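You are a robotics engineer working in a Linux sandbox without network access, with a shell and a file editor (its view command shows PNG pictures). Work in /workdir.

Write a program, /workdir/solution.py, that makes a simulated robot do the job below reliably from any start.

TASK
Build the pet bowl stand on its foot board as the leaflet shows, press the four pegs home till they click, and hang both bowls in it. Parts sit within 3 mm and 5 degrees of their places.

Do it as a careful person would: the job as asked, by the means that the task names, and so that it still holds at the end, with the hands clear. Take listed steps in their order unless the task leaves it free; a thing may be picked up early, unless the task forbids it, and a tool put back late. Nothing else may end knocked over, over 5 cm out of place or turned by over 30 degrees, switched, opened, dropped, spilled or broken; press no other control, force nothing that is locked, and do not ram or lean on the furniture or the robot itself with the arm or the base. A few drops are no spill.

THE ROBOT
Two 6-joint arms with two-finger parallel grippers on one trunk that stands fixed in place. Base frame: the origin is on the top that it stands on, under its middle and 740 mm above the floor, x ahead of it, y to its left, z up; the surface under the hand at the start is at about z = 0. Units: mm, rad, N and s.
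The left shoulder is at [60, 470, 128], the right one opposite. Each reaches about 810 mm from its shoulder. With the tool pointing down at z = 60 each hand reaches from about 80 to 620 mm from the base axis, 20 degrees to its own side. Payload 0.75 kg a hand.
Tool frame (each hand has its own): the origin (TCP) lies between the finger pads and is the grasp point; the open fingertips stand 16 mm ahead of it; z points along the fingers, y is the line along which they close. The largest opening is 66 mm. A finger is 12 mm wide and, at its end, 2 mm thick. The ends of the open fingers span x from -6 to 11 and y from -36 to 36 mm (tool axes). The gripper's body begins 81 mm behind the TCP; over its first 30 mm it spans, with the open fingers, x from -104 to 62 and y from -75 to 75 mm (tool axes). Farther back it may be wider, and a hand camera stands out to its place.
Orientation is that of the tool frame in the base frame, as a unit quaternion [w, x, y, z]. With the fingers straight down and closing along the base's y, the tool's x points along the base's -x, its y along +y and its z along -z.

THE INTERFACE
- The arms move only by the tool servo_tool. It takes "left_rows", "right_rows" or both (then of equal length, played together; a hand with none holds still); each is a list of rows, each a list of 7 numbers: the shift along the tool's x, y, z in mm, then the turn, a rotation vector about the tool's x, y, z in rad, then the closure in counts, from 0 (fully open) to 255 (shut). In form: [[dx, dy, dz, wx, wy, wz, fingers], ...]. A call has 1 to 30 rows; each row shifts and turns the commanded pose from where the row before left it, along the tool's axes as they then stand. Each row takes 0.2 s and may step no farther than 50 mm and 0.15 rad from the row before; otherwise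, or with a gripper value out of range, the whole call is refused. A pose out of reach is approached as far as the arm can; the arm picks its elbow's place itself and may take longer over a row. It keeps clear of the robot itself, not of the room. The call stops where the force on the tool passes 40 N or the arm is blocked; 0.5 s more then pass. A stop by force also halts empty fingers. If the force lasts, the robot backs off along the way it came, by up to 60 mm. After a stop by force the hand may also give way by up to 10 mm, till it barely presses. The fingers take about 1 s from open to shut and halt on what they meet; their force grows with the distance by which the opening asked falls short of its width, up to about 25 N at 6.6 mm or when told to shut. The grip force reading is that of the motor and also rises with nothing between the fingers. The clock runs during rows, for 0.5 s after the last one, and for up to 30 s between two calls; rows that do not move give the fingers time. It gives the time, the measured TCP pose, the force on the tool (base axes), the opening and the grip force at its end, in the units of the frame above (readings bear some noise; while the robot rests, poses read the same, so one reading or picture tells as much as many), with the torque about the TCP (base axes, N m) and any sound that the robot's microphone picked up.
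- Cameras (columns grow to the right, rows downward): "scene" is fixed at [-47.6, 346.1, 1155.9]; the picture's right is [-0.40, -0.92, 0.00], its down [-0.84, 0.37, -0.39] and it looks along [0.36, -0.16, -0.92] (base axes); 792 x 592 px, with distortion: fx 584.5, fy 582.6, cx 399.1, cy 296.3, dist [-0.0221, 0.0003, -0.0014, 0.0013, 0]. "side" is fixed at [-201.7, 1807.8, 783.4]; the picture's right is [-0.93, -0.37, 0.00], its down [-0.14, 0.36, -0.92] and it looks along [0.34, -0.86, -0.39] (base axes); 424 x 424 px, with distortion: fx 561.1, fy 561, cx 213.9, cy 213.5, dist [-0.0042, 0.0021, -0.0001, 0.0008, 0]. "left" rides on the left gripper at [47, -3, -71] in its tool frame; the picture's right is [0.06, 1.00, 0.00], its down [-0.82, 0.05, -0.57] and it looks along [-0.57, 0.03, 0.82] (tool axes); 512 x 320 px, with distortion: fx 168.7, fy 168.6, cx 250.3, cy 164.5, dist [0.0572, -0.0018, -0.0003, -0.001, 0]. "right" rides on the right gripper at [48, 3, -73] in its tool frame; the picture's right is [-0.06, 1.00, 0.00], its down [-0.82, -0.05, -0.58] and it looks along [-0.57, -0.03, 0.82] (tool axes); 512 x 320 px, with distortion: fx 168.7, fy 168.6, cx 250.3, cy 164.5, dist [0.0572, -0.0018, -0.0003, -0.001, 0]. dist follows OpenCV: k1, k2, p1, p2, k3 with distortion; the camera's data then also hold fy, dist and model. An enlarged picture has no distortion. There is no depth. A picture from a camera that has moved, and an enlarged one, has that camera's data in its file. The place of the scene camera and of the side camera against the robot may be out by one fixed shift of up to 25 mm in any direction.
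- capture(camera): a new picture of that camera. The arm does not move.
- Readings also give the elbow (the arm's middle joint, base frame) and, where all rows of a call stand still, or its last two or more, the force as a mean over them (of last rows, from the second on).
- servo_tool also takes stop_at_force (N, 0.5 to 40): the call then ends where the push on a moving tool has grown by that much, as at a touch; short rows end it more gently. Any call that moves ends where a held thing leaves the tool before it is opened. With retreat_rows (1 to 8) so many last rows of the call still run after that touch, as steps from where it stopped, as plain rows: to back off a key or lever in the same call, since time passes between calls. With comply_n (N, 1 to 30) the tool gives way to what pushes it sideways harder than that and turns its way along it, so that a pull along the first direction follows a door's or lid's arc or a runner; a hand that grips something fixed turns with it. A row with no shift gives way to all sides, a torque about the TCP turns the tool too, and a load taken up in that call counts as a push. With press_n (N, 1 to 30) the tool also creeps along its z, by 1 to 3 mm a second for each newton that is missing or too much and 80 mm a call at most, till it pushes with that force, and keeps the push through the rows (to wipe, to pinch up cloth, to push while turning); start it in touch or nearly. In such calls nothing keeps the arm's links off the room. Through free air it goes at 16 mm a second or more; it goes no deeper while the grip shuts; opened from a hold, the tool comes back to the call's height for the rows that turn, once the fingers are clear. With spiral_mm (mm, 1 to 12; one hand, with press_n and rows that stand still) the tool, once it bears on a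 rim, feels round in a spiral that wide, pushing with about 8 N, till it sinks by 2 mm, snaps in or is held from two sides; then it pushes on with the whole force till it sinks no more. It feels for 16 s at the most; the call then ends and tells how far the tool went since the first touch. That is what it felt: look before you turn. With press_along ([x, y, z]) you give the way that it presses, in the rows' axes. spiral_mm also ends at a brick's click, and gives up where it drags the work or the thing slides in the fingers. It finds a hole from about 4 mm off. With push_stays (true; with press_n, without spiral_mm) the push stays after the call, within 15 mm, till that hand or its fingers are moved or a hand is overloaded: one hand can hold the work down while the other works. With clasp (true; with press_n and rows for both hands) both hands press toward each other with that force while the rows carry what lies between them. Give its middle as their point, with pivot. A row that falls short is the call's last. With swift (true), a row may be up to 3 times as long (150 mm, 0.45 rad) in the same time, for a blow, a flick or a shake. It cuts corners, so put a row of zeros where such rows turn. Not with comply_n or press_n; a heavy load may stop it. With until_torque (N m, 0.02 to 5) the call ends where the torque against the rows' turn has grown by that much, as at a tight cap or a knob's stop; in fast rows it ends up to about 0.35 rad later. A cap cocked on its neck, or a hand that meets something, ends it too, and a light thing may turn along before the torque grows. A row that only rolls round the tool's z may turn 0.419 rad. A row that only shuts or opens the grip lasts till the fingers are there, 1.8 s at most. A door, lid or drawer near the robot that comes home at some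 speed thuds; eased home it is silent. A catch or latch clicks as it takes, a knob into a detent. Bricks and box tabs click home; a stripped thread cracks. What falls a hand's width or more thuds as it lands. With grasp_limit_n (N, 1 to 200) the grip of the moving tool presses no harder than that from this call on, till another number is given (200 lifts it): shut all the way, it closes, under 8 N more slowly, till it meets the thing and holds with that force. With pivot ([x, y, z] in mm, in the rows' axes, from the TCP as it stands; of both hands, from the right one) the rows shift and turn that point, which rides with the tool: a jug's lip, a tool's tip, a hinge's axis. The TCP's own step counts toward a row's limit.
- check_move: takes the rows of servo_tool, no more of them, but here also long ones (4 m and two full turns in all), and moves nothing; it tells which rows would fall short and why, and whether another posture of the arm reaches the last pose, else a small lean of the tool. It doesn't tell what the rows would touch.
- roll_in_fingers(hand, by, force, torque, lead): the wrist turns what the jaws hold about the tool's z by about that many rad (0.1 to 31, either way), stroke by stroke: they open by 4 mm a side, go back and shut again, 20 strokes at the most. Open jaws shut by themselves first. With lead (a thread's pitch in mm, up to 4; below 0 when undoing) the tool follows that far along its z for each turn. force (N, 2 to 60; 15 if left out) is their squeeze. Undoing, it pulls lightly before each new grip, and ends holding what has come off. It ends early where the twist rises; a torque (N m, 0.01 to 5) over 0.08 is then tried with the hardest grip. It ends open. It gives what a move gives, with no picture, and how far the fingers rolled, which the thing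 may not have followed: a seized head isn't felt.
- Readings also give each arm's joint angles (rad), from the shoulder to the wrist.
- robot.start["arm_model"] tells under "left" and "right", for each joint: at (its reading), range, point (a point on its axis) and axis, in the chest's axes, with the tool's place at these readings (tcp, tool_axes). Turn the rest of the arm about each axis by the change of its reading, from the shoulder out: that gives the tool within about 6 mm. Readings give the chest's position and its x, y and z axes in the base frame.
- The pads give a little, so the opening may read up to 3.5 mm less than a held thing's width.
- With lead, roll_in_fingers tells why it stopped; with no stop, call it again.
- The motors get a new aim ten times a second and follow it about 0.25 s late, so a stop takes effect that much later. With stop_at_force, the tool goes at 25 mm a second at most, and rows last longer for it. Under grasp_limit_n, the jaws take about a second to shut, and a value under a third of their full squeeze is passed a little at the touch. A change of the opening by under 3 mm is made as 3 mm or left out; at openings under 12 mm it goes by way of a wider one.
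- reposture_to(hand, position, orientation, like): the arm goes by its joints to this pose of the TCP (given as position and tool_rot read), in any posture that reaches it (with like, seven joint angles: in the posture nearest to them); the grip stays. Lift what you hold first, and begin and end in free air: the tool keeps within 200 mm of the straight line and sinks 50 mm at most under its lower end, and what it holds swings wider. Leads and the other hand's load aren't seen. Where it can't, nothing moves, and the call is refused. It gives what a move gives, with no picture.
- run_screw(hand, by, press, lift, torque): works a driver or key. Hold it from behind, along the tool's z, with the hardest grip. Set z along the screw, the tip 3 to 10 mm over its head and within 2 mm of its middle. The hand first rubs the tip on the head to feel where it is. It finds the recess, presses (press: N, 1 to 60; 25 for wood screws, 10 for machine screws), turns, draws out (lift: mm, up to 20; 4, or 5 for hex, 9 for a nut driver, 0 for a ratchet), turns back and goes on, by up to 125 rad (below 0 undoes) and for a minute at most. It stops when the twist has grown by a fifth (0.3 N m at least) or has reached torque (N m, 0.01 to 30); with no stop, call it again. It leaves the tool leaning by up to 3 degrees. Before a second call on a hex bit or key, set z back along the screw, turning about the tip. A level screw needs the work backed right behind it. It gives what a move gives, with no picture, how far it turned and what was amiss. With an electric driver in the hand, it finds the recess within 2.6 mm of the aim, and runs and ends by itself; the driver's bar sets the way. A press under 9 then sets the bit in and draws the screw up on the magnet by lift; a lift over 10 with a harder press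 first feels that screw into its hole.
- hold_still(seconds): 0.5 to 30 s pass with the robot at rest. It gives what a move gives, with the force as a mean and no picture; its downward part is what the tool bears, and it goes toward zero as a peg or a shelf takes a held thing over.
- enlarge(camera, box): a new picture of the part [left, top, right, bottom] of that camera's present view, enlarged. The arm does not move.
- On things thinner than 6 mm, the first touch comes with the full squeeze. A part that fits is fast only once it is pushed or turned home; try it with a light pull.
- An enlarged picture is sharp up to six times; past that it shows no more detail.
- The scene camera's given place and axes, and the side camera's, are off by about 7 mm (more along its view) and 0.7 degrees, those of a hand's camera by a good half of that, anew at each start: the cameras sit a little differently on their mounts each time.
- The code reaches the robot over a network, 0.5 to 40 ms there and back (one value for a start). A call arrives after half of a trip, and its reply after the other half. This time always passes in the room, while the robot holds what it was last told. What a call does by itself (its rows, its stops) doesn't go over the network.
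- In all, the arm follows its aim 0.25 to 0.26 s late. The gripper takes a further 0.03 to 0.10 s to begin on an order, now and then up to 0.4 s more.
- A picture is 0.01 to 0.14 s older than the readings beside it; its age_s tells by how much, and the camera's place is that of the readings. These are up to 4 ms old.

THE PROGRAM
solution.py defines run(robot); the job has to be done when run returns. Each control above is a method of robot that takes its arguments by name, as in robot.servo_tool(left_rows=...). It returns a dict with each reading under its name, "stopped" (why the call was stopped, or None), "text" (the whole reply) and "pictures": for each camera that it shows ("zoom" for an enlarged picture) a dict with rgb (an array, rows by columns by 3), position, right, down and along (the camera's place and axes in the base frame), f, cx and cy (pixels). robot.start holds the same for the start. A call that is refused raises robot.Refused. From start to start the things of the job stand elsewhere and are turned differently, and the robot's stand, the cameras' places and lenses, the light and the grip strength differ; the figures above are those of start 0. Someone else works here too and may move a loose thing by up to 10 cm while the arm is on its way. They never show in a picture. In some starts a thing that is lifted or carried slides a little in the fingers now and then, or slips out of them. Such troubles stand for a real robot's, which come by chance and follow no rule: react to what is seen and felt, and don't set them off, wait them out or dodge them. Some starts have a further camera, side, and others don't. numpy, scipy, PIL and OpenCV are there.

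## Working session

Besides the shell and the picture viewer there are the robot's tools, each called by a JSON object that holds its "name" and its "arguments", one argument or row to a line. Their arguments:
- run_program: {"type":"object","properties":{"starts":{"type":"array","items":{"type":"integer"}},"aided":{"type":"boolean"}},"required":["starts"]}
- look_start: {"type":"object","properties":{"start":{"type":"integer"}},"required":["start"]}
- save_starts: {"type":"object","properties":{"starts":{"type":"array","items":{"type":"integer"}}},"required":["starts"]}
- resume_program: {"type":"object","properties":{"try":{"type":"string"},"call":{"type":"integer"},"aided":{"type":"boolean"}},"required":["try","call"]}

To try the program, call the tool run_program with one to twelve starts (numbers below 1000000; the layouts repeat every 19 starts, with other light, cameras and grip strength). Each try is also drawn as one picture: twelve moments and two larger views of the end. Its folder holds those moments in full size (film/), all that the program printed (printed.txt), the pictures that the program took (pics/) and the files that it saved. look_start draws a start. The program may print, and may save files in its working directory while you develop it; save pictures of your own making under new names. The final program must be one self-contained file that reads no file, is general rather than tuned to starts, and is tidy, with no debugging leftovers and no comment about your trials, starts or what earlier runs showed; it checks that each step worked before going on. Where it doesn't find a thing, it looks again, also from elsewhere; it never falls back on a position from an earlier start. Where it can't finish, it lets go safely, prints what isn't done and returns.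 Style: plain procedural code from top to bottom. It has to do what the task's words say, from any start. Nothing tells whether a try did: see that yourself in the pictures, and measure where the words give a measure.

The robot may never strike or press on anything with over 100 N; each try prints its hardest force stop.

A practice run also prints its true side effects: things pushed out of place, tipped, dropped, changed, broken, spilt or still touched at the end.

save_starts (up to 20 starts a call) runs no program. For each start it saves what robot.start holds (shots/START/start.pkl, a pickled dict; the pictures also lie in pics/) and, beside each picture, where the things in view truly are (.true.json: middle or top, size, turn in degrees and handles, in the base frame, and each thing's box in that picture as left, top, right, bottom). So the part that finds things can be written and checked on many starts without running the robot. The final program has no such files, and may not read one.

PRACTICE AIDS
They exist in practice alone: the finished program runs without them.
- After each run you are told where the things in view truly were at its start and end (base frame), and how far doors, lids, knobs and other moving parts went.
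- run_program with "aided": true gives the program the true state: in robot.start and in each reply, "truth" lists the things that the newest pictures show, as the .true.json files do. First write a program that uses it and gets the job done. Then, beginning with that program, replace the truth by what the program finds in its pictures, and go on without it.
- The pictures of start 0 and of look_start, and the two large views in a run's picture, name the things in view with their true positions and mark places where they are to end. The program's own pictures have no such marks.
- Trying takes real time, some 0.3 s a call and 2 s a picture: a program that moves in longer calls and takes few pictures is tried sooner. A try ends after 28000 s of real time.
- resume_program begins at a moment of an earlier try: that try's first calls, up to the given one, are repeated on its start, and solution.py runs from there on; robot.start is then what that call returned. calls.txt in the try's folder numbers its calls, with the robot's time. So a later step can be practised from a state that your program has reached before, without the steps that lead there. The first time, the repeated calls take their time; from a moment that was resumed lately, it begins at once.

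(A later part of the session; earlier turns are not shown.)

```bash
cd /workdir && cat src/g_belief.py src/h_move.py
```

```text
# ---------------------------------------------------------------- where everything is: one Kalman filter over a tree of frames

state = {}
things = {}
arms = {}
WOBBLE, JITTER = doubt(0.7, 0.2), doubt(0.1, 0.03)
FIT_NOISE = doubt(0.15, 0.1)


def hang(name, parent, T, cov, **more):
    """Enters a frame afresh, with its pose relative to its parent (None is the room)."""
    if name not in things:
        n = len(state['cov'])
        state['cov'] = np.pad(state['cov'], (0, 6))
        things[name] = dict(at=slice(n, n + 6), gain=np.eye(6))
    things[name].update(parent=parent, T=T, **more)
    at = things[name]['at']
    state['cov'][at], state['cov'][:, at] = 0, 0
    state['cov'][at, at] = cov


def loosen(name, cov):
    at = things[name]['at']
    state['cov'][at, at] += cov


def locate(name):
    return np.eye(4) if name is None else locate(things[name]['parent']) @ things[name]['T']


def sensitivity(name):
    """How the filter's errors move a frame, in its own axes."""
    if name is None:
        return np.zeros((6, len(state['cov'])))
    thing = things[name]
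    J = adjoint(inv(thing['T'])) @ sensitivity(thing['parent'])
    J[:, thing['at']] += thing['gain']
    return J


def relative(name, frame):
    """The pose of one frame in another, its sensitivity and its covariance."""
    T = inv(locate(frame)) @ locate(name)
    H = sensitivity(name) - adjoint(inv(T)) @ sensitivity(frame)
    return T, H, H @ state['cov'] @ H.T


def rehang(name, parent, cov):
    """Lets a frame ride with another parent from now on, keeping what is known of it."""
    T, H, _ = relative(name, parent)
    P, at = state['cov'], things[name]['at']
    P[at] = H @ P
    P[:, at] = P @ H.T
    things[name].update(parent=parent, T=T)
    loosen(name, cov)


def correct(H, info, pull):
    """The filter's update for a measurement given by its information matrix and vector."""
    P = state['cov']
    K = P @ H.T @ np.linalg.inv(np.eye(6) + info @ H @ P @ H.T)
    P = P - K @ info @ H @ P
    state['cov'], change = (P + P.T) / 2, K @ pull
    for thing in things.values():
        thing['T'] = thing['T'] @ twist(thing['gain'] @ change[thing['at']])
    for hand, arm in arms.items():
        arm['offsets'] = arm['offsets'] + change[things[hand + ' arm']['at']]


def expect(name, frame, T, cov):
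    """Tells the filter about where a frame must be in another."""
    now, H, _ = relative(name, frame)
    info = np.linalg.inv(cov)
    correct(H, info, info @ untwist(inv(now) @ T))


def note_joints(hand, q):
    """Takes in a joint reading. What the arm's model misses changes as the arm travels."""
    arm, node, tool = arms[hand], things[hand + ' arm'], things[hand]
    T = fk(hand, q + arm['offsets'])
    far, angle = gap(T, node['T'])
    keep = np.exp(-far / 400 - angle / 80)
    arm['q'], node['T'] = q, T
    node['gain'] = np.kron(np.eye(2), T[:3, :3].T) @ jacobian(hand, q + arm['offsets'])
    tool['T'] = twist(keep * untwist(tool['T']))
    state['cov'][tool['at']] *= keep
    state['cov'][:, tool['at']] *= keep
    loosen(hand, (1 - keep ** 2) * WOBBLE + min(1.0, far + 3 * angle) * JITTER)


def parts(*kinds):
    return [name for name, thing in things.items() if 'kind' in thing and (not kinds or thing['kind'] in kinds)]


def kind_of(name):
    return things[name]['kind']


def held(hand):
    return next((name for name in parts() if things[name]['parent'] == hand), None)


def joints(hand):
    return arms[hand]['q'] + arms[hand]['offsets']


def part_bodies(name, T=None):
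    T = locate(name) if T is None else T
    return [(s, T @ U) for s, U in HULLS[kind_of(name)]]


def arm_bodies(hand, q=None, width=None, load=None):
    """The solids of an arm and of its load, given as (part, pose in the tool's frame)."""
    base = things[hand + ' base']['T']
    upper, fore, _, tool = (base @ T for T in link_frames(hand, joints(hand) if q is None else q))
    tool = tool @ things[hand]['T']
    bodies = [(UPPER_ARM, upper), (FOREARM, fore)] + hand_bodies(tool, arms[hand]['width'] if width is None else width)
    return (part_bodies(load[0], tool @ load[1]) if load else []) + bodies


def room_bodies(skip=()):
    """Everything but the arms and the parts named."""
    fixed = [(s, things[hand + ' base']['T'] @ pose(SHOULDER[hand])) for hand in SIDE for s in PEDESTAL]
    loose = [body for name in parts() if name not in skip and not things[name]['lost'] for body in part_bodies(name)]
    return [(s, np.eye(4)) for s in (BENCH_TOP, POST, NEXT_BENCH)] + fixed + state['fixtures'] + loose


# ---------------------------------------------------------------- looking

def take_picture(camera, points=None, most=6.0):
    """A picture, enlarged so far that it just shows the points."""
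    robot, lens, frame = state['robot'], state['lens'][camera], camera + ' camera'
    size, zoom = np.array(lens['rgb'].shape[1::-1]), 1.0
    if points is not None:
        uv = project(dict(lens, T=locate(frame)), points).clip(0, size)
        zoom = min(most, (size / (np.ptp(uv, axis=0) + 6)).min())
    if zoom > 1.15:
        corner = ((uv.min(0) + uv.max(0) - size / zoom) / 2).clip(0, size - size / zoom)
        picture = robot.enlarge(camera=camera, box=[int(v) for v in np.r_[corner, corner + size / zoom]])['pictures']['zoom']
    else:
        picture = robot.capture(camera=camera)['pictures'][camera]
    view = as_view(picture)
    if camera in SIDE:
        q = ik(camera, view['T'] @ inv(arms[camera]['mount']), arms[camera]['q'])
        if q is not None and np.abs(q - arms[camera]['q']).max() < 0.03:
            note_joints(camera, q)
    return dict(view, T=locate(frame), frame=frame, grey=lens['grey'])


def screens(view, name):
    """The walls that may stand between a picture's camera and a part."""
    walls = [walls_of(room_bodies([name])[1:], -0.3)]
    for hand in SIDE:
        own, bodies = view['frame'] == hand + ' camera', arm_bodies(hand)
        margin = 0.7 if own else 0.7 + 2 * np.sqrt(np.diag(relative(hand, view['frame'])[2])[:3].max())
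        walls.append(walls_of(bodies[:-1] if own else bodies, min(margin, 6)))
    walls, reach = np.concatenate(walls), np.linalg.norm(SHAPES[kind_of(name)]['half']) + 25
    h = heights(walls, [view['T'][:3, 3], locate(name)[:3, 3]])
    return walls[~((h[..., 0] > 0) & (h[..., 1] > reach)).any(1) & (h[..., 0].max(1) > 0)]


def observe(view, name, shape=None, least=0.6):
    """Matches a part's edges in a picture and corrects the filter: True or False, None if it hardly shows."""
    view['T'], T = locate(view['frame']), locate(name)
    shape, walls = (shape, None) if shape else (SHAPES[kind_of(name)], screens(view, name))
    P, N, outline, _, _, scale, _ = edges_in_view(view, shape, T, walls)
    if outline.sum() < 12 or scale[outline].sum() < 25:
        return None
    _, H, cov = relative(name, view['frame'])
    prior = 2 * cov + doubt(0.4, 0.2)
    across = np.c_[N, np.cross(P, N)]
    U, unsure = T, np.sqrt(((across @ prior) * across).sum(1).mean())
    if unsure > 1.6:
        U = search(view, shape, T, prior, walls, 900 if unsure > 6 else 300)[0]
    U, post, share = refine([view], shape, U, T, prior, walls, min(1.5, 1.2 * unsure))
    shift = untwist(inv(T) @ U)
    if share < least or shift @ np.linalg.solve(prior, shift) > 30:
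        return False
    info = np.linalg.inv(post) - np.linalg.inv(prior)
    soften = np.linalg.inv(np.eye(6) + info @ FIT_NOISE)
    correct(H, soften @ info, soften @ np.linalg.solve(post, shift))
    return True


def look(camera, names, points=None, most=6.0):
    """Takes a picture and observes these parts in it, in their order."""
    view = take_picture(camera, points, most)
    return {name: observe(view, name) for name in names if not things[name]['lost']}


def nearby(camera, count=4):
    """The parts that look largest from a camera."""
    view = dict(state['lens'][camera], T=locate(camera + ' camera'))
    seen = {name: apply(inv(view['T']), locate(name)[:3, 3]) for name in parts() if not things[name]['lost']}
    size = {name: max(SHAPES[kind_of(name)]['half']) / np.linalg.norm(p) for name, p in seen.items()
            if p[2] > 30 and in_picture(view, pixels(view, p), -40)}
    return sorted(size, key=size.get, reverse=True)[:count]


def corners_of(name, grow=0.0):
    return apply(locate(name), (np.array(list(np.ndindex(2, 2, 2))) * 2 - 1) * np.add(SHAPES[kind_of(name)]['half'], grow))


# ---------------------------------------------------------------- moving joints that stick

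STIFFNESS = np.array([43., 265, 227, 10.4, 37, 10.4])
LAG_MEAN = np.array([[0, 0, 2.5, 0], [0, -20, 9, 6], [-2.5, 0, 7.5, 0], [0, 0, 2.5, 0], [0, 0, 3, 0], [0, 0, 2.5, 0]]) * 1e-3
LAG_SPREAD = np.array([[2, 0, 2, 0], [6, 6, 4, 4], [4, 3, 3, 2], [3, 0, 2, 0], [3, 0, 2, 0], [3, 0, 2, 0]]) * 1e-3
LAG_DRIFT = np.array([1, 3, 2.5, 2, 2.5, 1.5]) * 1e-3
RESTING = np.array([-0.5, -0.7, 2.05, 0, 1.6, 0])
PARKED = np.array([-1.75, 0.3, 0.78, 0, 1.7, 0])


def lag_terms(q, ways):
    """A joint trails its command by a sag and, the way it moves, by friction; both grow with the reach."""
    fore = FORE * np.sin(q[1] + q[2])
    reach = np.array([0, (UPPER * np.sin(q[1] + CRANK) + fore) / 400, fore / 300, 0, 0, 0])
    return np.column_stack([np.ones(6), reach, ways, ways * reach])


def lag(hand, q, ways):
    return (lag_terms(q, ways) * arms[hand]['lag']).sum(1)


def learn_lag(hand, aim, ways, travel):
    arm = arms[hand]
    terms, miss = lag_terms(arm['q'], ways), aim - arm['q'] - lag(hand, arm['q'], ways)
    for j, (h, P) in enumerate(zip(terms, arm['lag cov'])):
        P[0, 0] += LAG_DRIFT[j] ** 2 * min(1.0, 0.03 + travel / 150)
        if ways[j]:
            gain = P @ h / (h @ P @ h + 2e-3 ** 2)
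            arm['lag'][j] += gain * np.clip(miss[j], -0.012, 0.012)
            P -= np.outer(gain, h @ P)


def note_reply(reply):
    state['reply'] = reply
    for hand, arm in arms.items():
        note_joints(hand, read_joints(reply, hand))
        arm['width'] = reply[hand + '_gripper_width']


def play(aims, **options):
    """Commands each hand through its list of joint angles; tells why the call stopped, if it did."""
    poses = {hand: [arms[hand]['aim']] + [fk(hand, q) for q in qs] for hand, qs in aims.items()}
    rows = {hand: [] for hand in aims}
    for i in range(max(map(len, aims.values()))):
        ends = {hand: (P[min(i, len(P) - 1)], P[min(i + 1, len(P) - 1)]) for hand, P in poses.items()}
        n = 1 + int(max(np.max(np.divide(gap(A, B), (49, 8.4))) for A, B in ends.values()))
        for hand, (A, B) in ends.items():
            for k in range(n):
                step = untwist(inv(blend(A, B, k / n)) @ blend(A, B, (k + 1) / n))
                rows[hand].append([float(v) for v in step] + [arms[hand]['closure']])
    for first in range(0, max(map(len, rows.values())), 30):
        reply = state['robot'].servo_tool(**{hand + '_rows': r[first:first + 30] for hand, r in rows.items()}, **options)
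        note_reply(reply)
        if reply['stopped']:
            for hand in aims:
                arms[hand].update(aim=read_pose(reply, hand), adrift=True)
            return reply['stopped']
    for hand, P in poses.items():
        arms[hand]['aim'] = P[-1]
    return None


def reset_command(hand):
    """In free air, makes the arm's commanded pose known again."""
    arm = arms[hand]
    q = arm['q'] + lag(hand, arm['q'], np.zeros(6))
    T = fk(hand, q)
    x, y, z, w = Rotation.from_matrix(T[:3, :3]).as_quat()
    try:
        note_reply(state['robot'].reposture_to(hand=hand, position=T[:3, 3].tolist(), orientation=[float(v) for v in (w, x, y, z)],
                                               like=np.insert(q, 2, 0).tolist()))
        arm.update(aim=T, adrift=False)
    except state['robot'].Refused:
        arm['lag cov'][:, 0, 0] += 0.01 ** 2


def paced(hand, path, pace):
    """Commands for a path of true joint angles, eased in and out, and the way each joint ends up moving."""
    path = np.array([joints(hand)] + list(path)) - arms[hand]['offsets']
    poses = [fk(hand, q) for q in path]
    along = np.r_[0, np.cumsum([np.max(np.divide(gap(A, B), (46, 7.8))) + 1e-9 for A, B in zip(poses, poses[1:])])]
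    n = int(np.ceil(along[-1] / pace + 1.2))
    speed = np.minimum(1, np.minimum((np.arange(n) + 1) / 1.7, (n - np.arange(n)) / 2.7))
    qs = np.column_stack([np.interp(np.r_[0, np.cumsum(speed)] / speed.sum(), along / along[-1], column) for column in path.T])
    ways = np.sign(np.diff(qs, axis=0)) * (np.abs(np.diff(qs, axis=0)) > 3e-4)
    aims = [q + lag(hand, q, way) for q, way in zip(qs[1:], ways)]
    return aims + aims[-1:], ways[-1] * (np.abs(qs[-1] - qs[max(0, n - 3)]) > 0.008)


def follow(paths, pace=1.0, free=True, **options):
    """Moves each hand along its path; only in free air does this teach the lags."""
    plans = {hand: paced(hand, path, pace) for hand, path in paths.items()}
    before = {hand: locate(hand) for hand in paths}
    stopped = play({hand: aims for hand, (aims, _) in plans.items()}, **options)
    for hand, (aims, ways) in plans.items():
        if free and not stopped:
            learn_lag(hand, aims[-1], ways, gap(before[hand], locate(hand))[0])
    return stopped


def flange_goal(hand, T):
    return inv(things[hand + ' base']['T']) @ T @ inv(things[hand]['T'])


def solve(hand, T, near=None, margin=0.12):
    """True joint angles for a tool pose, well within the limits and away from the singular postures."""
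    q = ik(hand, flange_goal(hand, T), near)
    if q is None or (q < Q_MIN + margin).any() or (q > Q_MAX - margin).any() or q[2] < 0.3 + 1.5 * margin or q[4] < 2.5 * margin:
        return None
    return q


def straight(hand, q, A, B, margin=0.12):
    """The joint path that takes the tool in a line from A, where the arm is at q, to B."""
    path, n = [], 1 + int(np.max(np.divide(gap(A, B), (15, 5))))
    for i in range(n):
        last, q = q, solve(hand, blend(A, B, (i + 1) / n), q, margin)
        if q is None or np.abs(q - last).max() > 0.4:
            return None
        path.append(q)
    return path


def slide(hand, T, pace=0.5, **options):
    """Moves the tool in a line to T; tells what went wrong, if anything."""
    path = straight(hand, joints(hand), locate(hand), T, 0.03)
    return follow({hand: path}, pace, **options) if path else 'out of reach'


def shortfall(hand, T, point):
    now = locate(hand)
    return np.r_[apply(T, point) - apply(now, point), rotvec(T @ inv(now))]


def settle(hand, T, point, within, tries=5):
    """Nudges the joints till a point of the tool is where T puts it, to within (level mm, height mm, tilt and turn in degrees)."""
    arm, boost = arms[hand], np.zeros(6)
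    limit = np.r_[within[0], within[0], within[1], np.radians([within[2], within[2], within[3]])]
    for attempt in range(tries + 1):
        miss = shortfall(hand, T, point)
        good = np.abs(miss) < limit
        if good.all() or attempt == tries:
            return good.all()
        J, q = jacobian(hand, joints(hand), point), arm['q']
        step = np.zeros(6)
        if not good[3:].all():
            step = np.linalg.solve(J, miss)
            step[3:] *= np.abs(step[3:]) > 0.5 * limit[3:].min()
        if good[2]:
            miss[2] = 0
        step[:3] = np.linalg.solve(J[:3, :3], miss[:3] - J[:3, 3:] @ step[3:])
        step[:3] *= np.abs(step[:3]) * np.linalg.norm(J[:3, :3] / limit[:3, None], axis=0) > 0.4
        step *= min(1.0, 0.06 / np.abs(step).max(initial=1e-9))
        ways = np.sign(step)
        aim = q + step + lag(hand, q, ways) + ways * np.maximum(boost * ways, 0)
        if play({hand: [aim, aim]}):
            return False
        moved = (arm['q'] - q) * ways > 0.001
        boost = np.where(moved, 0, ways * (np.maximum(boost * ways, 0) + 0.0015))
        learn_lag(hand, aim, ways * moved, 0)


def set_fingers(hand, width):
    arms[hand]['closure'] = int(np.clip(round((66 - width) / 0.2588), 0, 255))


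def grip(hand, width):
    """Opens or shuts the fingers with the arm at rest, and tells the opening they come to."""
    set_fingers(hand, width)
    note_reply(state['robot'].servo_tool(**{hand + '_rows': [[0, 0, 0, 0, 0, 0, arms[hand]['closure']]]}))
    return arms[hand]['width']


# ---------------------------------------------------------------- finding a free way

def load_of(hand):
    return (held(hand), things[held(hand)]['T']) if held(hand) else None


def obstacles(hand, skip=()):
    return walls_of(room_bodies([held(hand), *skip]) + arm_bodies(OTHER[hand]))


def room_at(hand, q, walls, width=None, load=None, enough=40.0):
    """The clearance of an arm at q; its upper arm, which starts at its own pedestal, is left out."""
    return clearance([b for b in arm_bodies(hand, q, width, load) if b[0] is not UPPER_ARM], walls, enough)


def route(hand, goal, start=None, skip=()):
    """A joint path to the goal that keeps clear of everything: the direct one, or one arched over it."""
    start = joints(hand) if start is None else start
    walls, load = obstacles(hand, skip), load_of(hand)
    width = max(arms[hand]['width'], 0 if load else 66 - 0.2588 * arms[hand]['closure'])
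    ends = [room_at(hand, q, walls, width, load) for q in (start, goal)]
    tips = [fk(hand, q)[:3, 3] for q in (start, goal)]
    n = 8 + int(np.abs((goal - start) * [500, 500, 400, 200, 200, 120]).max() / 20)
    s, rng = np.linspace(0, 1, n + 1)[1:, None], np.random.default_rng(1)
    arch = np.minimum(1, np.minimum(s, 1 - s) / 0.3)
    arch = arch * (2 - arch)
    bulges = [np.array([0, -a, -b, 0, 0, 0]) for a, b in ((0, 0), (0.08, 0.05), (0.16, 0.1), (0.3, 0.1), (0.3, -0.15), (0.45, 0.2), (0.6, -0.1))]
    bulges += list(rng.normal([0, -0.35, 0, 0, 0, 0], [0.3, 0.25, 0.3, 0.3, 0.3, 0.3], (40, 6)))
    for wanted in (25, 12):
        for i, bulge in enumerate(bulges):
            share = s if i == 0 else s * s * (3 - 2 * s)
            path = start + share * (goal - start) + arch * bulge
            if (path < Q_MIN + 0.08).any() or (path > Q_MAX - 0.08).any() or path[:, 2].min() < 0.35 or path[:, 4].min() < min(0.25, start[4]):
                continue
            for q in path[rng.permutation(n)]:
                tip = fk(hand, q)[:3, 3]
                need = min([wanted] + [end - 2 + 0.15 * np.linalg.norm(tip - p) for end, p in zip(ends, tips)])
                if room_at(hand, q, walls, width, load, need + 1) < need:
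                    break
            else:
                return list(path)
    return None


def travel(hand, goal, skip=()):
    """Takes an arm through free air to true joint angles; tells what went wrong, if anything."""
    if arms[hand]['adrift'] and room_at(hand, joints(hand), obstacles(hand), None, load_of(hand)) > 15:
        reset_command(hand)
    if np.abs(goal - joints(hand)).max() < 0.02:
        return None
    path = route(hand, goal, skip=skip)
    return follow({hand: path}) if path else 'no free way'


def withdraw(posture, hands=tuple(SIDE)):
    """Takes the arms, together if that is safe, to a posture out of the way."""
    hands = [hand for hand in hands if np.abs(posture - joints(hand)).max() > 0.15]
    paths = {hand: route(hand, posture) for hand in hands if not arms[hand]['adrift']}
    if len(paths) == 2 and all(paths.values()) and all(min(SIDE[h] * -fk(h, q)[1, 3] for q in paths[h]) > 120 for h in SIDE):
        follow(paths)
    for hand in hands + hands[:1]:
        if np.abs(posture - joints(hand)).max() > 0.15:
            travel(hand, posture)
```

```bash
cd /workdir && cat src/i_map.py src/j_plan.py
```

```text
# ---------------------------------------------------------------- the survey, and getting to know the arms

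WOOD = ['top', 'leg', 'long rail', 'end rail', 'cross rail']
AT_REST = (1e3, 1e3, 0.15), (0.1, 0.1, 1e3)


def begin(robot):
    """Sets up the filter from the first readings."""
    for table in (state, things, arms):
        table.clear()
    lenses = {camera: as_view(robot.start['pictures'][camera]) for camera in ('scene', 'left', 'right')}
    state.update(robot=robot, reply=robot.start, cov=np.zeros((0, 0)), lens=lenses, fixtures=[], seated={0: 'board'}, mishaps={})
    for lens in lenses.values():
        lens['grey'] = bench_colour(lens)
    hang('scene camera', None, lenses['scene']['T'], doubt((14, 14, 18), 0.8))
    for hand in SIDE:
        q = read_joints(robot.start, hand)
        T, mount = fk(hand, q), inv(fk(hand, q)) @ lenses[hand]['T']
        arms[hand] = dict(q=q, offsets=np.zeros(6), mount=mount, width=robot.start[hand + '_gripper_width'], closure=0, aim=T, adrift=True,
                          lag=LAG_MEAN.copy(), **{'lag cov': np.array([np.diag(s ** 2) for s in LAG_SPREAD])})
        hang(hand + ' base', None, np.eye(4), spread(np.eye(4), (6, 6, 3), (0.15, 0.15, 0.4), pose(SHOULDER[hand])))
        hang(hand + ' arm', hand + ' base', T, np.diag(np.radians([0.01, 0.4, 0.5, 2.2, 2.2, 2.2]) ** 2))
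        hang(hand, hand + ' arm', np.eye(4), WOBBLE)
        hang(hand + ' camera', hand, mount, doubt((3.2, 3.2, 5.5), 0.5))
        hang(hand + ' fingers', hand, np.eye(4), doubt(0.01, 0.01))
    note_reply(robot.start)


def bench_picture():
    """The whole bench from the scene camera, put together from enlarged pictures."""
    lens = dict(state['lens']['scene'], T=locate('scene camera'))
    uv = project(lens, np.array(list(itertools.product(range(BENCH[0], BENCH[1], 20), range(BENCH[2], BENCH[3], 20), [0.0]))))
    uv, size = uv[in_picture(lens, uv)], np.array(lens['rgb'].shape[1::-1]) / 2.4
    lo, hi = uv.min(0), np.maximum(uv.max(0), uv.min(0) + size)
    starts = [np.linspace(a, b - s, int(np.ceil((b - a) / (s - 12)))) for a, b, s in zip(lo, hi, size)]
    boxes = [np.r_[c, c + size] for c in map(np.array, itertools.product(*starts)) if ((uv > c) & (uv < c + size)).all(1).any()]
    tiles = [as_view(state['robot'].enlarge(camera='scene', box=[int(v) for v in b])['pictures']['zoom']) for b in boxes]
    return dict(stitch(tiles), T=lens['T'], frame='scene camera', grey=lens['grey'])


def unexplained(view, skip=()):
    """The pixels of the bench that no known part covers."""
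    area = np.zeros(view['rgb'].shape[:2], np.uint8)
    cv2.fillConvexPoly(area, project(view, [(BENCH[i], BENCH[j], 0) for i, j in ((0, 2), (0, 3), (1, 3), (1, 2))]).astype(np.int32), 1)
    for name in parts():
        if not things[name]['lost'] and kind_of(name) not in skip:
            cv2.fillConvexPoly(area, hull_pixels(view, SHAPES[kind_of(name)], locate(name), 2), 0)
    for body, T in state['fixtures']:
        cv2.fillConvexPoly(area, cv2.convexHull(project(view, apply(T, body['skin'])).clip(-1e4, 1e4).astype(np.int32)), 0)
    return area


def missing(kind):
    """The names of a kind's parts whose place is not known."""
    names = [f'{kind} {i + 1}' if SHAPES[kind]['count'] > 1 else kind for i in range(SHAPES[kind]['count'])]
    return [name for name in names if name not in things or things[name]['lost']]


def enter(view, kind, T, rest):
    """Enters a part found at T, where it must lie as rest does but for a level shift and turn."""
    name, camera = missing(kind)[0], locate(view['frame'])
    cov = spread(T, (1, 1, 30), 1e-3, facing(T[:3, 3], T[:3, 3] - camera[:3, 3], EY)) + spread(T, 1e-3, (2, 2, 1))
    hang(name, view['frame'], inv(camera) @ T, cov, kind=kind, lost=False, lead=0.0)
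    rehang(name, None, 0)
    turn = (T @ inv(rest))[:3, :3]
    level = pose(T[:3, 3] * [1, 1, 0], rot(EZ * np.arctan2(turn[1, 0] - turn[0, 1], turn[0, 0] + turn[1, 1]))) @ rest
    expect(name, None, level, spread(level, *AT_REST) + (kind == 'peg') * doubt(0.3, 2))
    observe(view, name)
    return name


def settle_twin(view, name):
    """Turns a part's frame so that its slots or its notch agree with the pictures so far; tells if it had to."""
    view['T'], shape, walls = locate(view['frame']), SHAPES[kind_of(name)], screens(view, name)
    scores = np.array([edge_support(view, shape, locate(name) @ pose(R=R), walls) for R in shape['twins']])
    scores[0] += things[name]['lead']
    turn_frame(name, pose(R=shape['twins'][scores.argmax()]))
    things[name]['lead'] = np.diff(np.sort(scores))[-1]
    return scores.argmax() > 0


def turn_frame(name, turn):
    at, A = things[name]['at'], adjoint(inv(turn))
    things[name]['T'] = things[name]['T'] @ turn
    state['cov'][at] = A @ state['cov'][at]
    state['cov'][:, at] = state['cov'][:, at] @ A.T


def find_standing_pegs(view):
    """Pegs in their holder show as dark heads over its holes."""
    view['T'] = locate(view['frame'])
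    T, ring = locate('holder'), np.array(ring_points(EZ * 20, 6.5, 1, 1))[:, :3]
    bare = np.median(sample(view['rgb'], project(view, apply(T, [(x, 0, 10) for x in (-80, -44, 0, 44, 80)]))), 0)
    for x, y in HOLDER_HOLES:
        U = pose(apply(T, (x, y, 0)) * [1, 1, 0] + EZ * 25)
        head = np.median(sample(view['rgb'], project(view, apply(U, ring))), 0)
        known = any(gap(locate(name), U)[0] < 10 for name in parts('peg') if not things[name]['lost'])
        if head[1] < 0.65 * bare[1] and missing('peg') and not known:
            enter(view, 'peg', U, pose(EZ * 25))


def gather(view, kinds, level=0.0):
    """Enters the missing parts of these kinds that a picture from above shows lying at a level."""
    kinds = [kind for kind in kinds if missing(kind)]
    if kinds:
        view['T'] = locate(view['frame'])
        loose = min(1.0, np.trace(relative(view['frame'], None)[2][3:5, 3:5]) / np.radians(1) ** 2)
        for hit in find_parts(view, kinds, unexplained(view, ['board', 'top'] if level else []), level, loose):
            if missing(hit['kind']):
                name = enter(view, hit['kind'], locate(view['frame']) @ hit['seen'], hit['rest'])
                if 'twins' in SHAPES[hit['kind']]:
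                    close = take_picture('scene', corners_of(name, 5))
                    observe(close, name)
                    settle_twin(close, name)


def survey():
    """With the arms out of the way, checks the loose parts and looks for those that are missing."""
    withdraw(PARKED)
    view = bench_picture()
    for name in parts():
        if not things[name]['lost'] and things[name]['parent'] is None and observe(view, name) is False:
            things[name]['lost'] = True
    for kinds in (['board'], ['holder'], WOOD, ['bowl']):
        gather(view, kinds)
    if not missing('holder'):
        find_standing_pegs(view)
    gather(view, ['peg'])
    state['fixtures'] = state['fixtures'] or find_leaflet(view, unexplained(view))


def viewpoint(hand, target, distance, avoid=()):
    """A posture from which a hand's camera sees a point clear of the fingers, unlike the postures to avoid."""
    rng, walls, best = np.random.default_rng(len(avoid)), obstacles(hand), None
    mount = things[hand + ' camera']['T'][:3, 3]
    for _ in range(300):
        toward = unit(target - SHOULDER[hand])
        T = facing((0, 0, 0), toward * rng.uniform(0, 1.2) - EZ + rng.normal(0, 0.45, 3), rng.normal(size=3))
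        T[:3, 3] = target - T[:3, :3] @ (mount + unit([-0.15, 0, 1]) * distance * rng.uniform(0.9, 1.4))
        q = solve(hand, T, margin=0.2)
        if q is None or abs(q[3]) > 1.6 or T[2, 3] < 130 or T[2, 2] > -0.5:
            continue
        unlike = min([np.linalg.norm((q - other)[3:]) for other in avoid], default=0)
        cost = np.abs(q - joints(hand)).max() + np.linalg.norm(T[:3, 3] - target) / 200 - 2 * min(unlike, 1.3)
        if (best is None or cost < best[0]) and room_at(hand, q, walls, 66, load_of(hand)) > 30:
            best = cost, q
    return None if best is None else best[1]


def calibrate(hand):
    """Learns how a hand's camera sits, from its fingers, and how the arm misreads, from known parts; tells if that worked."""
    postures, good = [], 0
    own = sorted(parts(*WOOD), key=lambda name: np.linalg.norm(locate(name)[:3, 3] - SHOULDER[hand] - [250, 150 * SIDE[hand], 0]))
    for name in ['board', 'board'] + own[:1] + ['board'] * 3:
        q = viewpoint(hand, locate(name)[:3, 3], 260, postures)
        if q is None or travel(hand, q):
            continue
        postures.append(q)
        view = take_picture(hand)
        if np.trace(relative(hand + ' camera', hand)[2][:3, :3]) > 0.5:
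            for width in (14, 34):
                shape = finger_shape(grip(hand, width))
                observe(dict(take_picture(hand), open=view['rgb']), hand + ' fingers', shape, 0.75)
            grip(hand, 66)
        if observe(view, name, least=0.7):
            good += 1
            for other in nearby(hand, 5):
                if other != name:
                    observe(view, other, least=0.7)
        if good == 3:
            break
    withdraw(RESTING, [hand])
    return good >= 2


# ---------------------------------------------------------------- where the parts belong, and how they can be held

def seat_table():
    """The seats in the leaflet's order: pose on the board, depth of the fit, and the points of earlier seats that take the part."""
    seats = []

    def add(kind, x, y, z, yaw, depth, mates):
        seats.append(dict(kind=kind, T=pose((x, y, z)) @ turned(EZ, yaw), depth=depth, mates=[(m, np.r_[p, z]) for m, p in mates]))

    add('board', 0, 0, 0, 0, 0, [])
    for (x, y), yaw in zip(CORNERS, (0, 270, 90, 180)):
        add('leg', x, y, 48.7, yaw, 16.8, [(0, (x - 20, y)), (0, (x + 20, y))])
    for y, yaw, legs in ((-66, 0, (1, 3)), (66, 180, (2, 4))):
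        add('long rail', 0, y, 88.2, yaw, 28, zip(legs, [(-134, y), (134, y)]))
    for x, legs in ((-145, (1, 2)), (145, (3, 4))):
        add('end rail', x, 0, 88.2, 90, 28, zip(legs, [(x, -55), (x, 55)]))
    add('cross rail', 0, 0, 92.2, 90, 20, [(5, (0, -61)), (6, (0, 61))])
    add('top', 0, 0, 109.2, 0, 0, enumerate(CORNERS, 1))
    for x, y in CORNERS:
        add('peg', x, y, 109.2, 0, 28, [(10, (x - 20, y)), (10, (x + 20, y))])
    for x, y in BOWL_HOLES:
        add('bowl', x, y, 97.5, 0, 39, [(10, (x - 20, y)), (10, (x + 20, y))])
    return seats


SEATS = seat_table()
PINCH = np.array([4.3, 0, 10])
SPINS = [rot(EZ * k * np.pi / 12) for k in range(24)]
ALIKE = {'end rail': HALF_TURNS, 'cross rail': HALF_TURNS, 'top': HALF_TURNS, 'peg': SPINS, 'bowl': SPINS}
LET_GO_ABOVE = {'peg': 6, 'bowl': 13}


def seat_pose(index):
    """Where a part has to go, given where the parts that take it really are."""
    seat, board = SEATS[index], locate('board')
    meant = np.array([p for _, p in seat['mates']])
    found = np.array([apply(inv(board) @ locate(state['seated'][m]) @ inv(SEATS[m]['T']), p) for m, p in seat['mates']])
    a, b = meant - meant.mean(0), found - found.mean(0)
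    yaw = np.arctan2(np.cross(a, b)[:, 2].sum(), (a * b).sum())
    return board @ pose(found.mean(0), rot(EZ * yaw)) @ pose(-meant.mean(0)) @ seat['T']


def pinches(point, inward, across, width, pitches, cost=0.0):
    """Tool poses in a part's frame that pinch a point from one side, at some pitches and either way round."""
    return [dict(T=facing(point, inward, way * across) @ turned(EY, pitch) @ pose(-PINCH), width=width, cost=cost)
            for way in (1, -1) for pitch in pitches]


def grasp_list(kind):
    fan, grasps = (0, -20, 20, -35, 35), []
    if kind == 'leg':
        for across in (EX, EY):
            grasps += pinches((0, 0, 20), -EZ, across, 30, (0, -20, 20, -35, 35, -50, 50))
            for way in (1, -1):
                grasps += pinches((0, 0, -17), way * np.cross(across, EZ), across, 30, fan)
    elif 'rail' in kind:
        height = SHAPES[kind]['half'][2]
        for x, cost in ((-18, 0), (18, 0), (-60, 0.5), (60, 0.5)) if kind == 'long rail' else ((0, 0), (-28, 0.4), (28, 0.4)):
            for way in (1, -1) if kind == 'long rail' else (1,):
                grasps += pinches((x, 0, way * (14 - height) / 2), -way * EZ, EY, 14, fan, cost)
                grasps += pinches((x, way * 3, 0), -way * EY, EZ, 2 * height, fan, cost)
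    elif kind == 'top':
        grasps = pinches((0, 0, 2.5), -EZ, EX, 27.5, (0, -12, 12, -24, 24, -34, 34))
    elif kind == 'peg':
        for pitch in (0, 20, 42, 60, 80, 100, 120):
            grasps += [dict(g, T=g['T'] @ pose(-1.5 * EZ)) for g in pinches((0, 0, 14), -EZ, EY, 18, (pitch, -pitch) if pitch else (0,))
                       if g['T'][1, 1] > 0]
    elif kind == 'bowl':
        grasps = pinches((58, 0, 15), -EZ, EX, 10, (0, -15, 15, -28, 28))
    hull = walls_of(HULLS[kind])
    return [g for g in grasps if clearance(hand_bodies(g['T'], 66)[8:], hull) > 6]


GRASPS = {kind: grasp_list(kind) for kind in SHAPES}


# ---------------------------------------------------------------- planning a part's way into its seat

STANDOFF = 65


def backed(T, distance):
    return T @ pose(-EZ * distance)


def raised(T, height):
    return pose(EZ * height) @ T


def tilt_of(T):
    return np.degrees(np.arccos(np.clip(-T[2, 2], -1, 1)))


def strain(q):
    """How awkward a posture is: stretched out, or with the wrist straight, folded or wrung."""
    return (3 * max(0, 0.95 - q[2]) + 2 * max(0, 0.7 - q[4]) + 3 * max(0, q[4] - 1.85)
            + 0.5 * max(0, abs(q[3]) - 0.8) + 0.2 * max(0, abs(q[5]) - 2))


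def stances(hand, grasp, poses, lift, fuss):
    """The ways a hand can reach a part at one of these poses, back off and lift it, as (cost, pose's number, postures), best first."""
    found = []
    for i, P in enumerate(poses):
        T = P @ grasp['T']
        q = solve(hand, T) if tilt_of(T) < 53 and abs(T[2, 1]) < 0.45 else None
        others = [] if q is None else [solve(hand, U, q, 0.07) for U in (backed(T, STANDOFF), raised(T, lift))]
        if others and all(o is not None and np.abs(o - q).max() < 0.8 for o in others):
            cost = grasp['cost'] + fuss * (tilt_of(T) / 45) ** 2 + 2 * T[2, 1] ** 2 + max(map(strain, [q] + others))
            found.append((cost, i, [q] + others))
    return sorted(found, key=lambda f: f[0])


def crowding(hand, grasp, postures, walls):
    """The widest opening for which there is room at the postures, and what the lack of room costs."""
    bodies = [arm_bodies(hand, q, 66) for q in postures]
    body = min(clearance(b[1:2] + b[10:], walls, 22) for b in bodies)
    for extra in (28, 18, 11) if body > 7 else ():
        opening = min(66, grasp['width'] + extra)
        fingers = arm_bodies(hand, postures[0], opening)[2:10]
        tips, sides = clearance(fingers, walls, 8), clearance([(s, raised(T, 5)) for s, T in fingers], walls, 8)
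        if tips > 0.3 and sides > min(4, extra / 5):
            return opening, (22 - body) / 20 + (28 - extra) / 30
    return None, np.inf


def best_stance(hand, grasp, poses, lift, fuss, walls):
    """The least costly stance for which there is room: (cost, pose's number, opening), or None."""
    best = None
    for cost, i, postures in stances(hand, grasp, poses, lift, fuss)[:12]:
        if best is None or cost < best[0]:
            opening, more = crowding(hand, grasp, postures, walls(i))
            if opening and (best is None or cost + more < best[0]):
                best = cost + more, i, opening
    return best


def meeting(name, giver, held_by, taken_by, walls):
    """The cost of passing a part from one hand to the other, and its pose for that."""
    G = {giver: held_by['T'], OTHER[giver]: taken_by['T']}
    wide = [min(66, g['width'] + 24) for g in (held_by, taken_by)]
    room = min(clearance(hand_bodies(backed(held_by['T'], a), wide[0] if a else held_by['width']),
                         walls_of(hand_bodies(backed(taken_by['T'], b), wide[1])), 18) for a, b in ((0, 0), (0, 30), (5, 0), (30, 0)))
    across, down = G['right'][:3, 2] - G['left'][:3, 2], G['right'][:3, 2] + G['left'][:3, 2]
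    if room < 8 or np.linalg.norm(across) < 0.5:
        return np.inf, None
    middle = (G['left'][:3, 3] + G['right'][:3, 3]) / 2
    centred, found = inv(facing(middle, -down + 1e-3 * G['left'][:3, 0], across)), []
    for x, y, z, pitch, roll in itertools.product((270, 350), (0, -70, 70), (220, 290), (0, -30, 25), (0, -20, 20)):
        M = pose((x, y, z)) @ turned(EY, pitch) @ turned(EX, roll) @ centred
        qs = [(hand, solve(hand, backed(M @ G[hand], d), None, 0.15)) for hand in SIDE for d in (0, STANDOFF)]
        if all(q is not None for _, q in qs) and all(np.abs(qs[k][1] - qs[k + 1][1]).max() < 0.8 for k in (0, 2)):
            found.append((sum(strain(q) for _, q in qs) / 2 + z / 1000 + abs(pitch) / 300 + abs(roll) / 200, M, qs))
    for cost, M, qs in sorted(found, key=lambda f: f[0])[:25]:
        apart = clearance(arm_bodies(*qs[0], 66)[:2], walls_of(arm_bodies(*qs[2], 66)))
        if apart > 30 and clearance(part_bodies(name, M), walls) > 30 and all(room_at(hand, q, walls, 66) > 30 for hand, q in qs):
            return 0.8 + cost + (18 - room) / 15, M
    return np.inf, None


def free_spots(name, walls):
    """Poses in which a part could be put down on the bench, well clear of the rest."""
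    rng, rest, spots = np.random.default_rng(0), SHAPES[kind_of(name)]['rests'][0], []
    for x, y, yaw in rng.uniform((130, -330, 0), (520, 330, 360), (1500, 3)):
        M = pose((x, y, 0)) @ turned(EZ, yaw) @ rest
        if len(spots) < 160 and clearance(part_bodies(name, M), walls[1:], 30) >= 30:
            spots.append(M)
    return spots


def plan(kind, seats):
    """The first step of the best way to bring some part of a kind into one of these seats, or None if there is no way."""
    grasps, alike = list(GRASPS[kind]), [pose(R=R) for R in ALIKE.get(kind, [np.eye(3)])]
    holder = next((hand for hand in SIDE if held(hand)), None)
    names = [held(holder)] if holder else [n for n in parts(kind) if not things[n]['lost'] and n not in state['seated'].values()]
    if not names:
        return None
    around = functools.cache(lambda name: walls_of(room_bodies([name])))
    room = around(names[0] if holder else None)
    nodes = list(itertools.product(SIDE, range(len(grasps))))
    shunned = lambda *key: state['mishaps'].get(key, 0)

    if holder:
        grasps.append(dict(T=inv(things[names[0]]['T']), width=arms[holder]['width'], cost=0))
        starts = {(holder, len(grasps) - 1): (0, None)}
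    else:
        starts, lying_at = {}, [(name, S) for name in names for S in alike]
        poses = [locate(name) @ S for name, S in lying_at]
        for hand, g in nodes:
            best = best_stance(hand, grasps[g], poses, 50, 0.4, lambda i: around(lying_at[i][0]))
            if best:
                name, S = lying_at[best[1]]
                starts[hand, g] = best[0] + shunned(name, hand, g), dict(do='pick', hand=hand, name=name, grasp=dict(grasps[g], T=S @ grasps[g]['T']),
                                                                         opening=best[2], blame=(name, hand, g))

    goals = [(index, S) for index in seats for S in alike]
    goal_poses = [raised(P, LET_GO_ABOVE.get(kind, 0)) @ S for P in map(seat_pose, seats) for S in alike]
    ends = {}
    for hand, g in nodes + list(starts) * bool(holder):
        best = best_stance(hand, grasps[g], goal_poses, SEATS[seats[0]]['depth'] + 30, 1.5, lambda i: room)
        if best:
            index, S = goals[best[1]]
            ends[hand, g] = best[0] + shunned(index, hand), dict(do='place', hand=hand, seat=index, turn=inv(S), opening=best[2], blame=(index, hand))

    spots = functools.cache(lambda: free_spots(names[0], room))

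    @functools.cache
    def on_bench(node):
        found = {}
        for cost, i, postures in stances(node[0], grasps[node[1]], [M @ S for M in spots() for S in alike], 50, 0.4):
            found.setdefault(i // len(alike), (cost, i % len(alike), postures))
        return found

    @functools.cache
    def link(a, b):
        options = [(np.inf, None)]
        if a[0] != b[0] and kind in ('leg', 'long rail', 'end rail', 'cross rail'):
            for S in alike:
                taken_by = dict(grasps[b[1]], T=S @ grasps[b[1]]['T'])
                cost, M = meeting(names[0], a[0], grasps[a[1]], taken_by, room)
                options.append((cost, dict(do='pass', hand=a[0], at=M, grasp=taken_by, blame=(kind, b))))
        shared = sorted(on_bench(a).keys() & on_bench(b).keys(), key=lambda i: on_bench(a)[i][0] + on_bench(b)[i][0])
        for i in shared[:8]:
            fits = [crowding(n[0], grasps[n[1]], on_bench(n)[i][2], room) for n in (a, b)]
            if fits[0][0] and fits[1][0]:
                cost = 0.8 + sum(fit[1] + on_bench(n)[i][0] for fit, n in zip(fits, (a, b)))
                options.append((cost, dict(do='put down', hand=a[0], at=spots()[i] @ alike[on_bench(a)[i][1]], opening=fits[0][0], blame=(kind, b))))
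                break
        cost, step = min(options, key=lambda option: option[0])
        return cost + shunned(kind, b), step

    chains = [(starts[a][0] + ends[a][0], [a]) for a in starts if a in ends]
    chains += [(starts[a][0] + ends[b][0] + 1.0, [a, b]) for a in starts for b in ends if a != b]
    best, tried = (np.inf, None), 0
    for relay in (False, True):
        if relay:
            tried = 0
            chains = [(starts[a][0] + ends[b][0] + grasps[m[1]]['cost'] + 2.0, [a, m, b]) for a in starts for b in ends for m in nodes]
        for bound, chain in sorted(chains, key=lambda c: c[0]):
            if bound >= best[0] or (best[1] and tried > 25):
                break
            tried += 1
            cost = starts[chain[0]][0] + ends[chain[-1]][0]
            for a, b in zip(chain, chain[1:]):
                cost += link(a, b)[0] if cost < best[0] else 0
            if cost < best[0]:
                best = cost, chain
    if best[1] is None:
        return None
    chain = best[1]
    return dict(starts[chain[0]][1] or (link(*chain[:2]) if len(chain) > 1 else ends[chain[0]])[1], cost=best[0], chain=chain)
```

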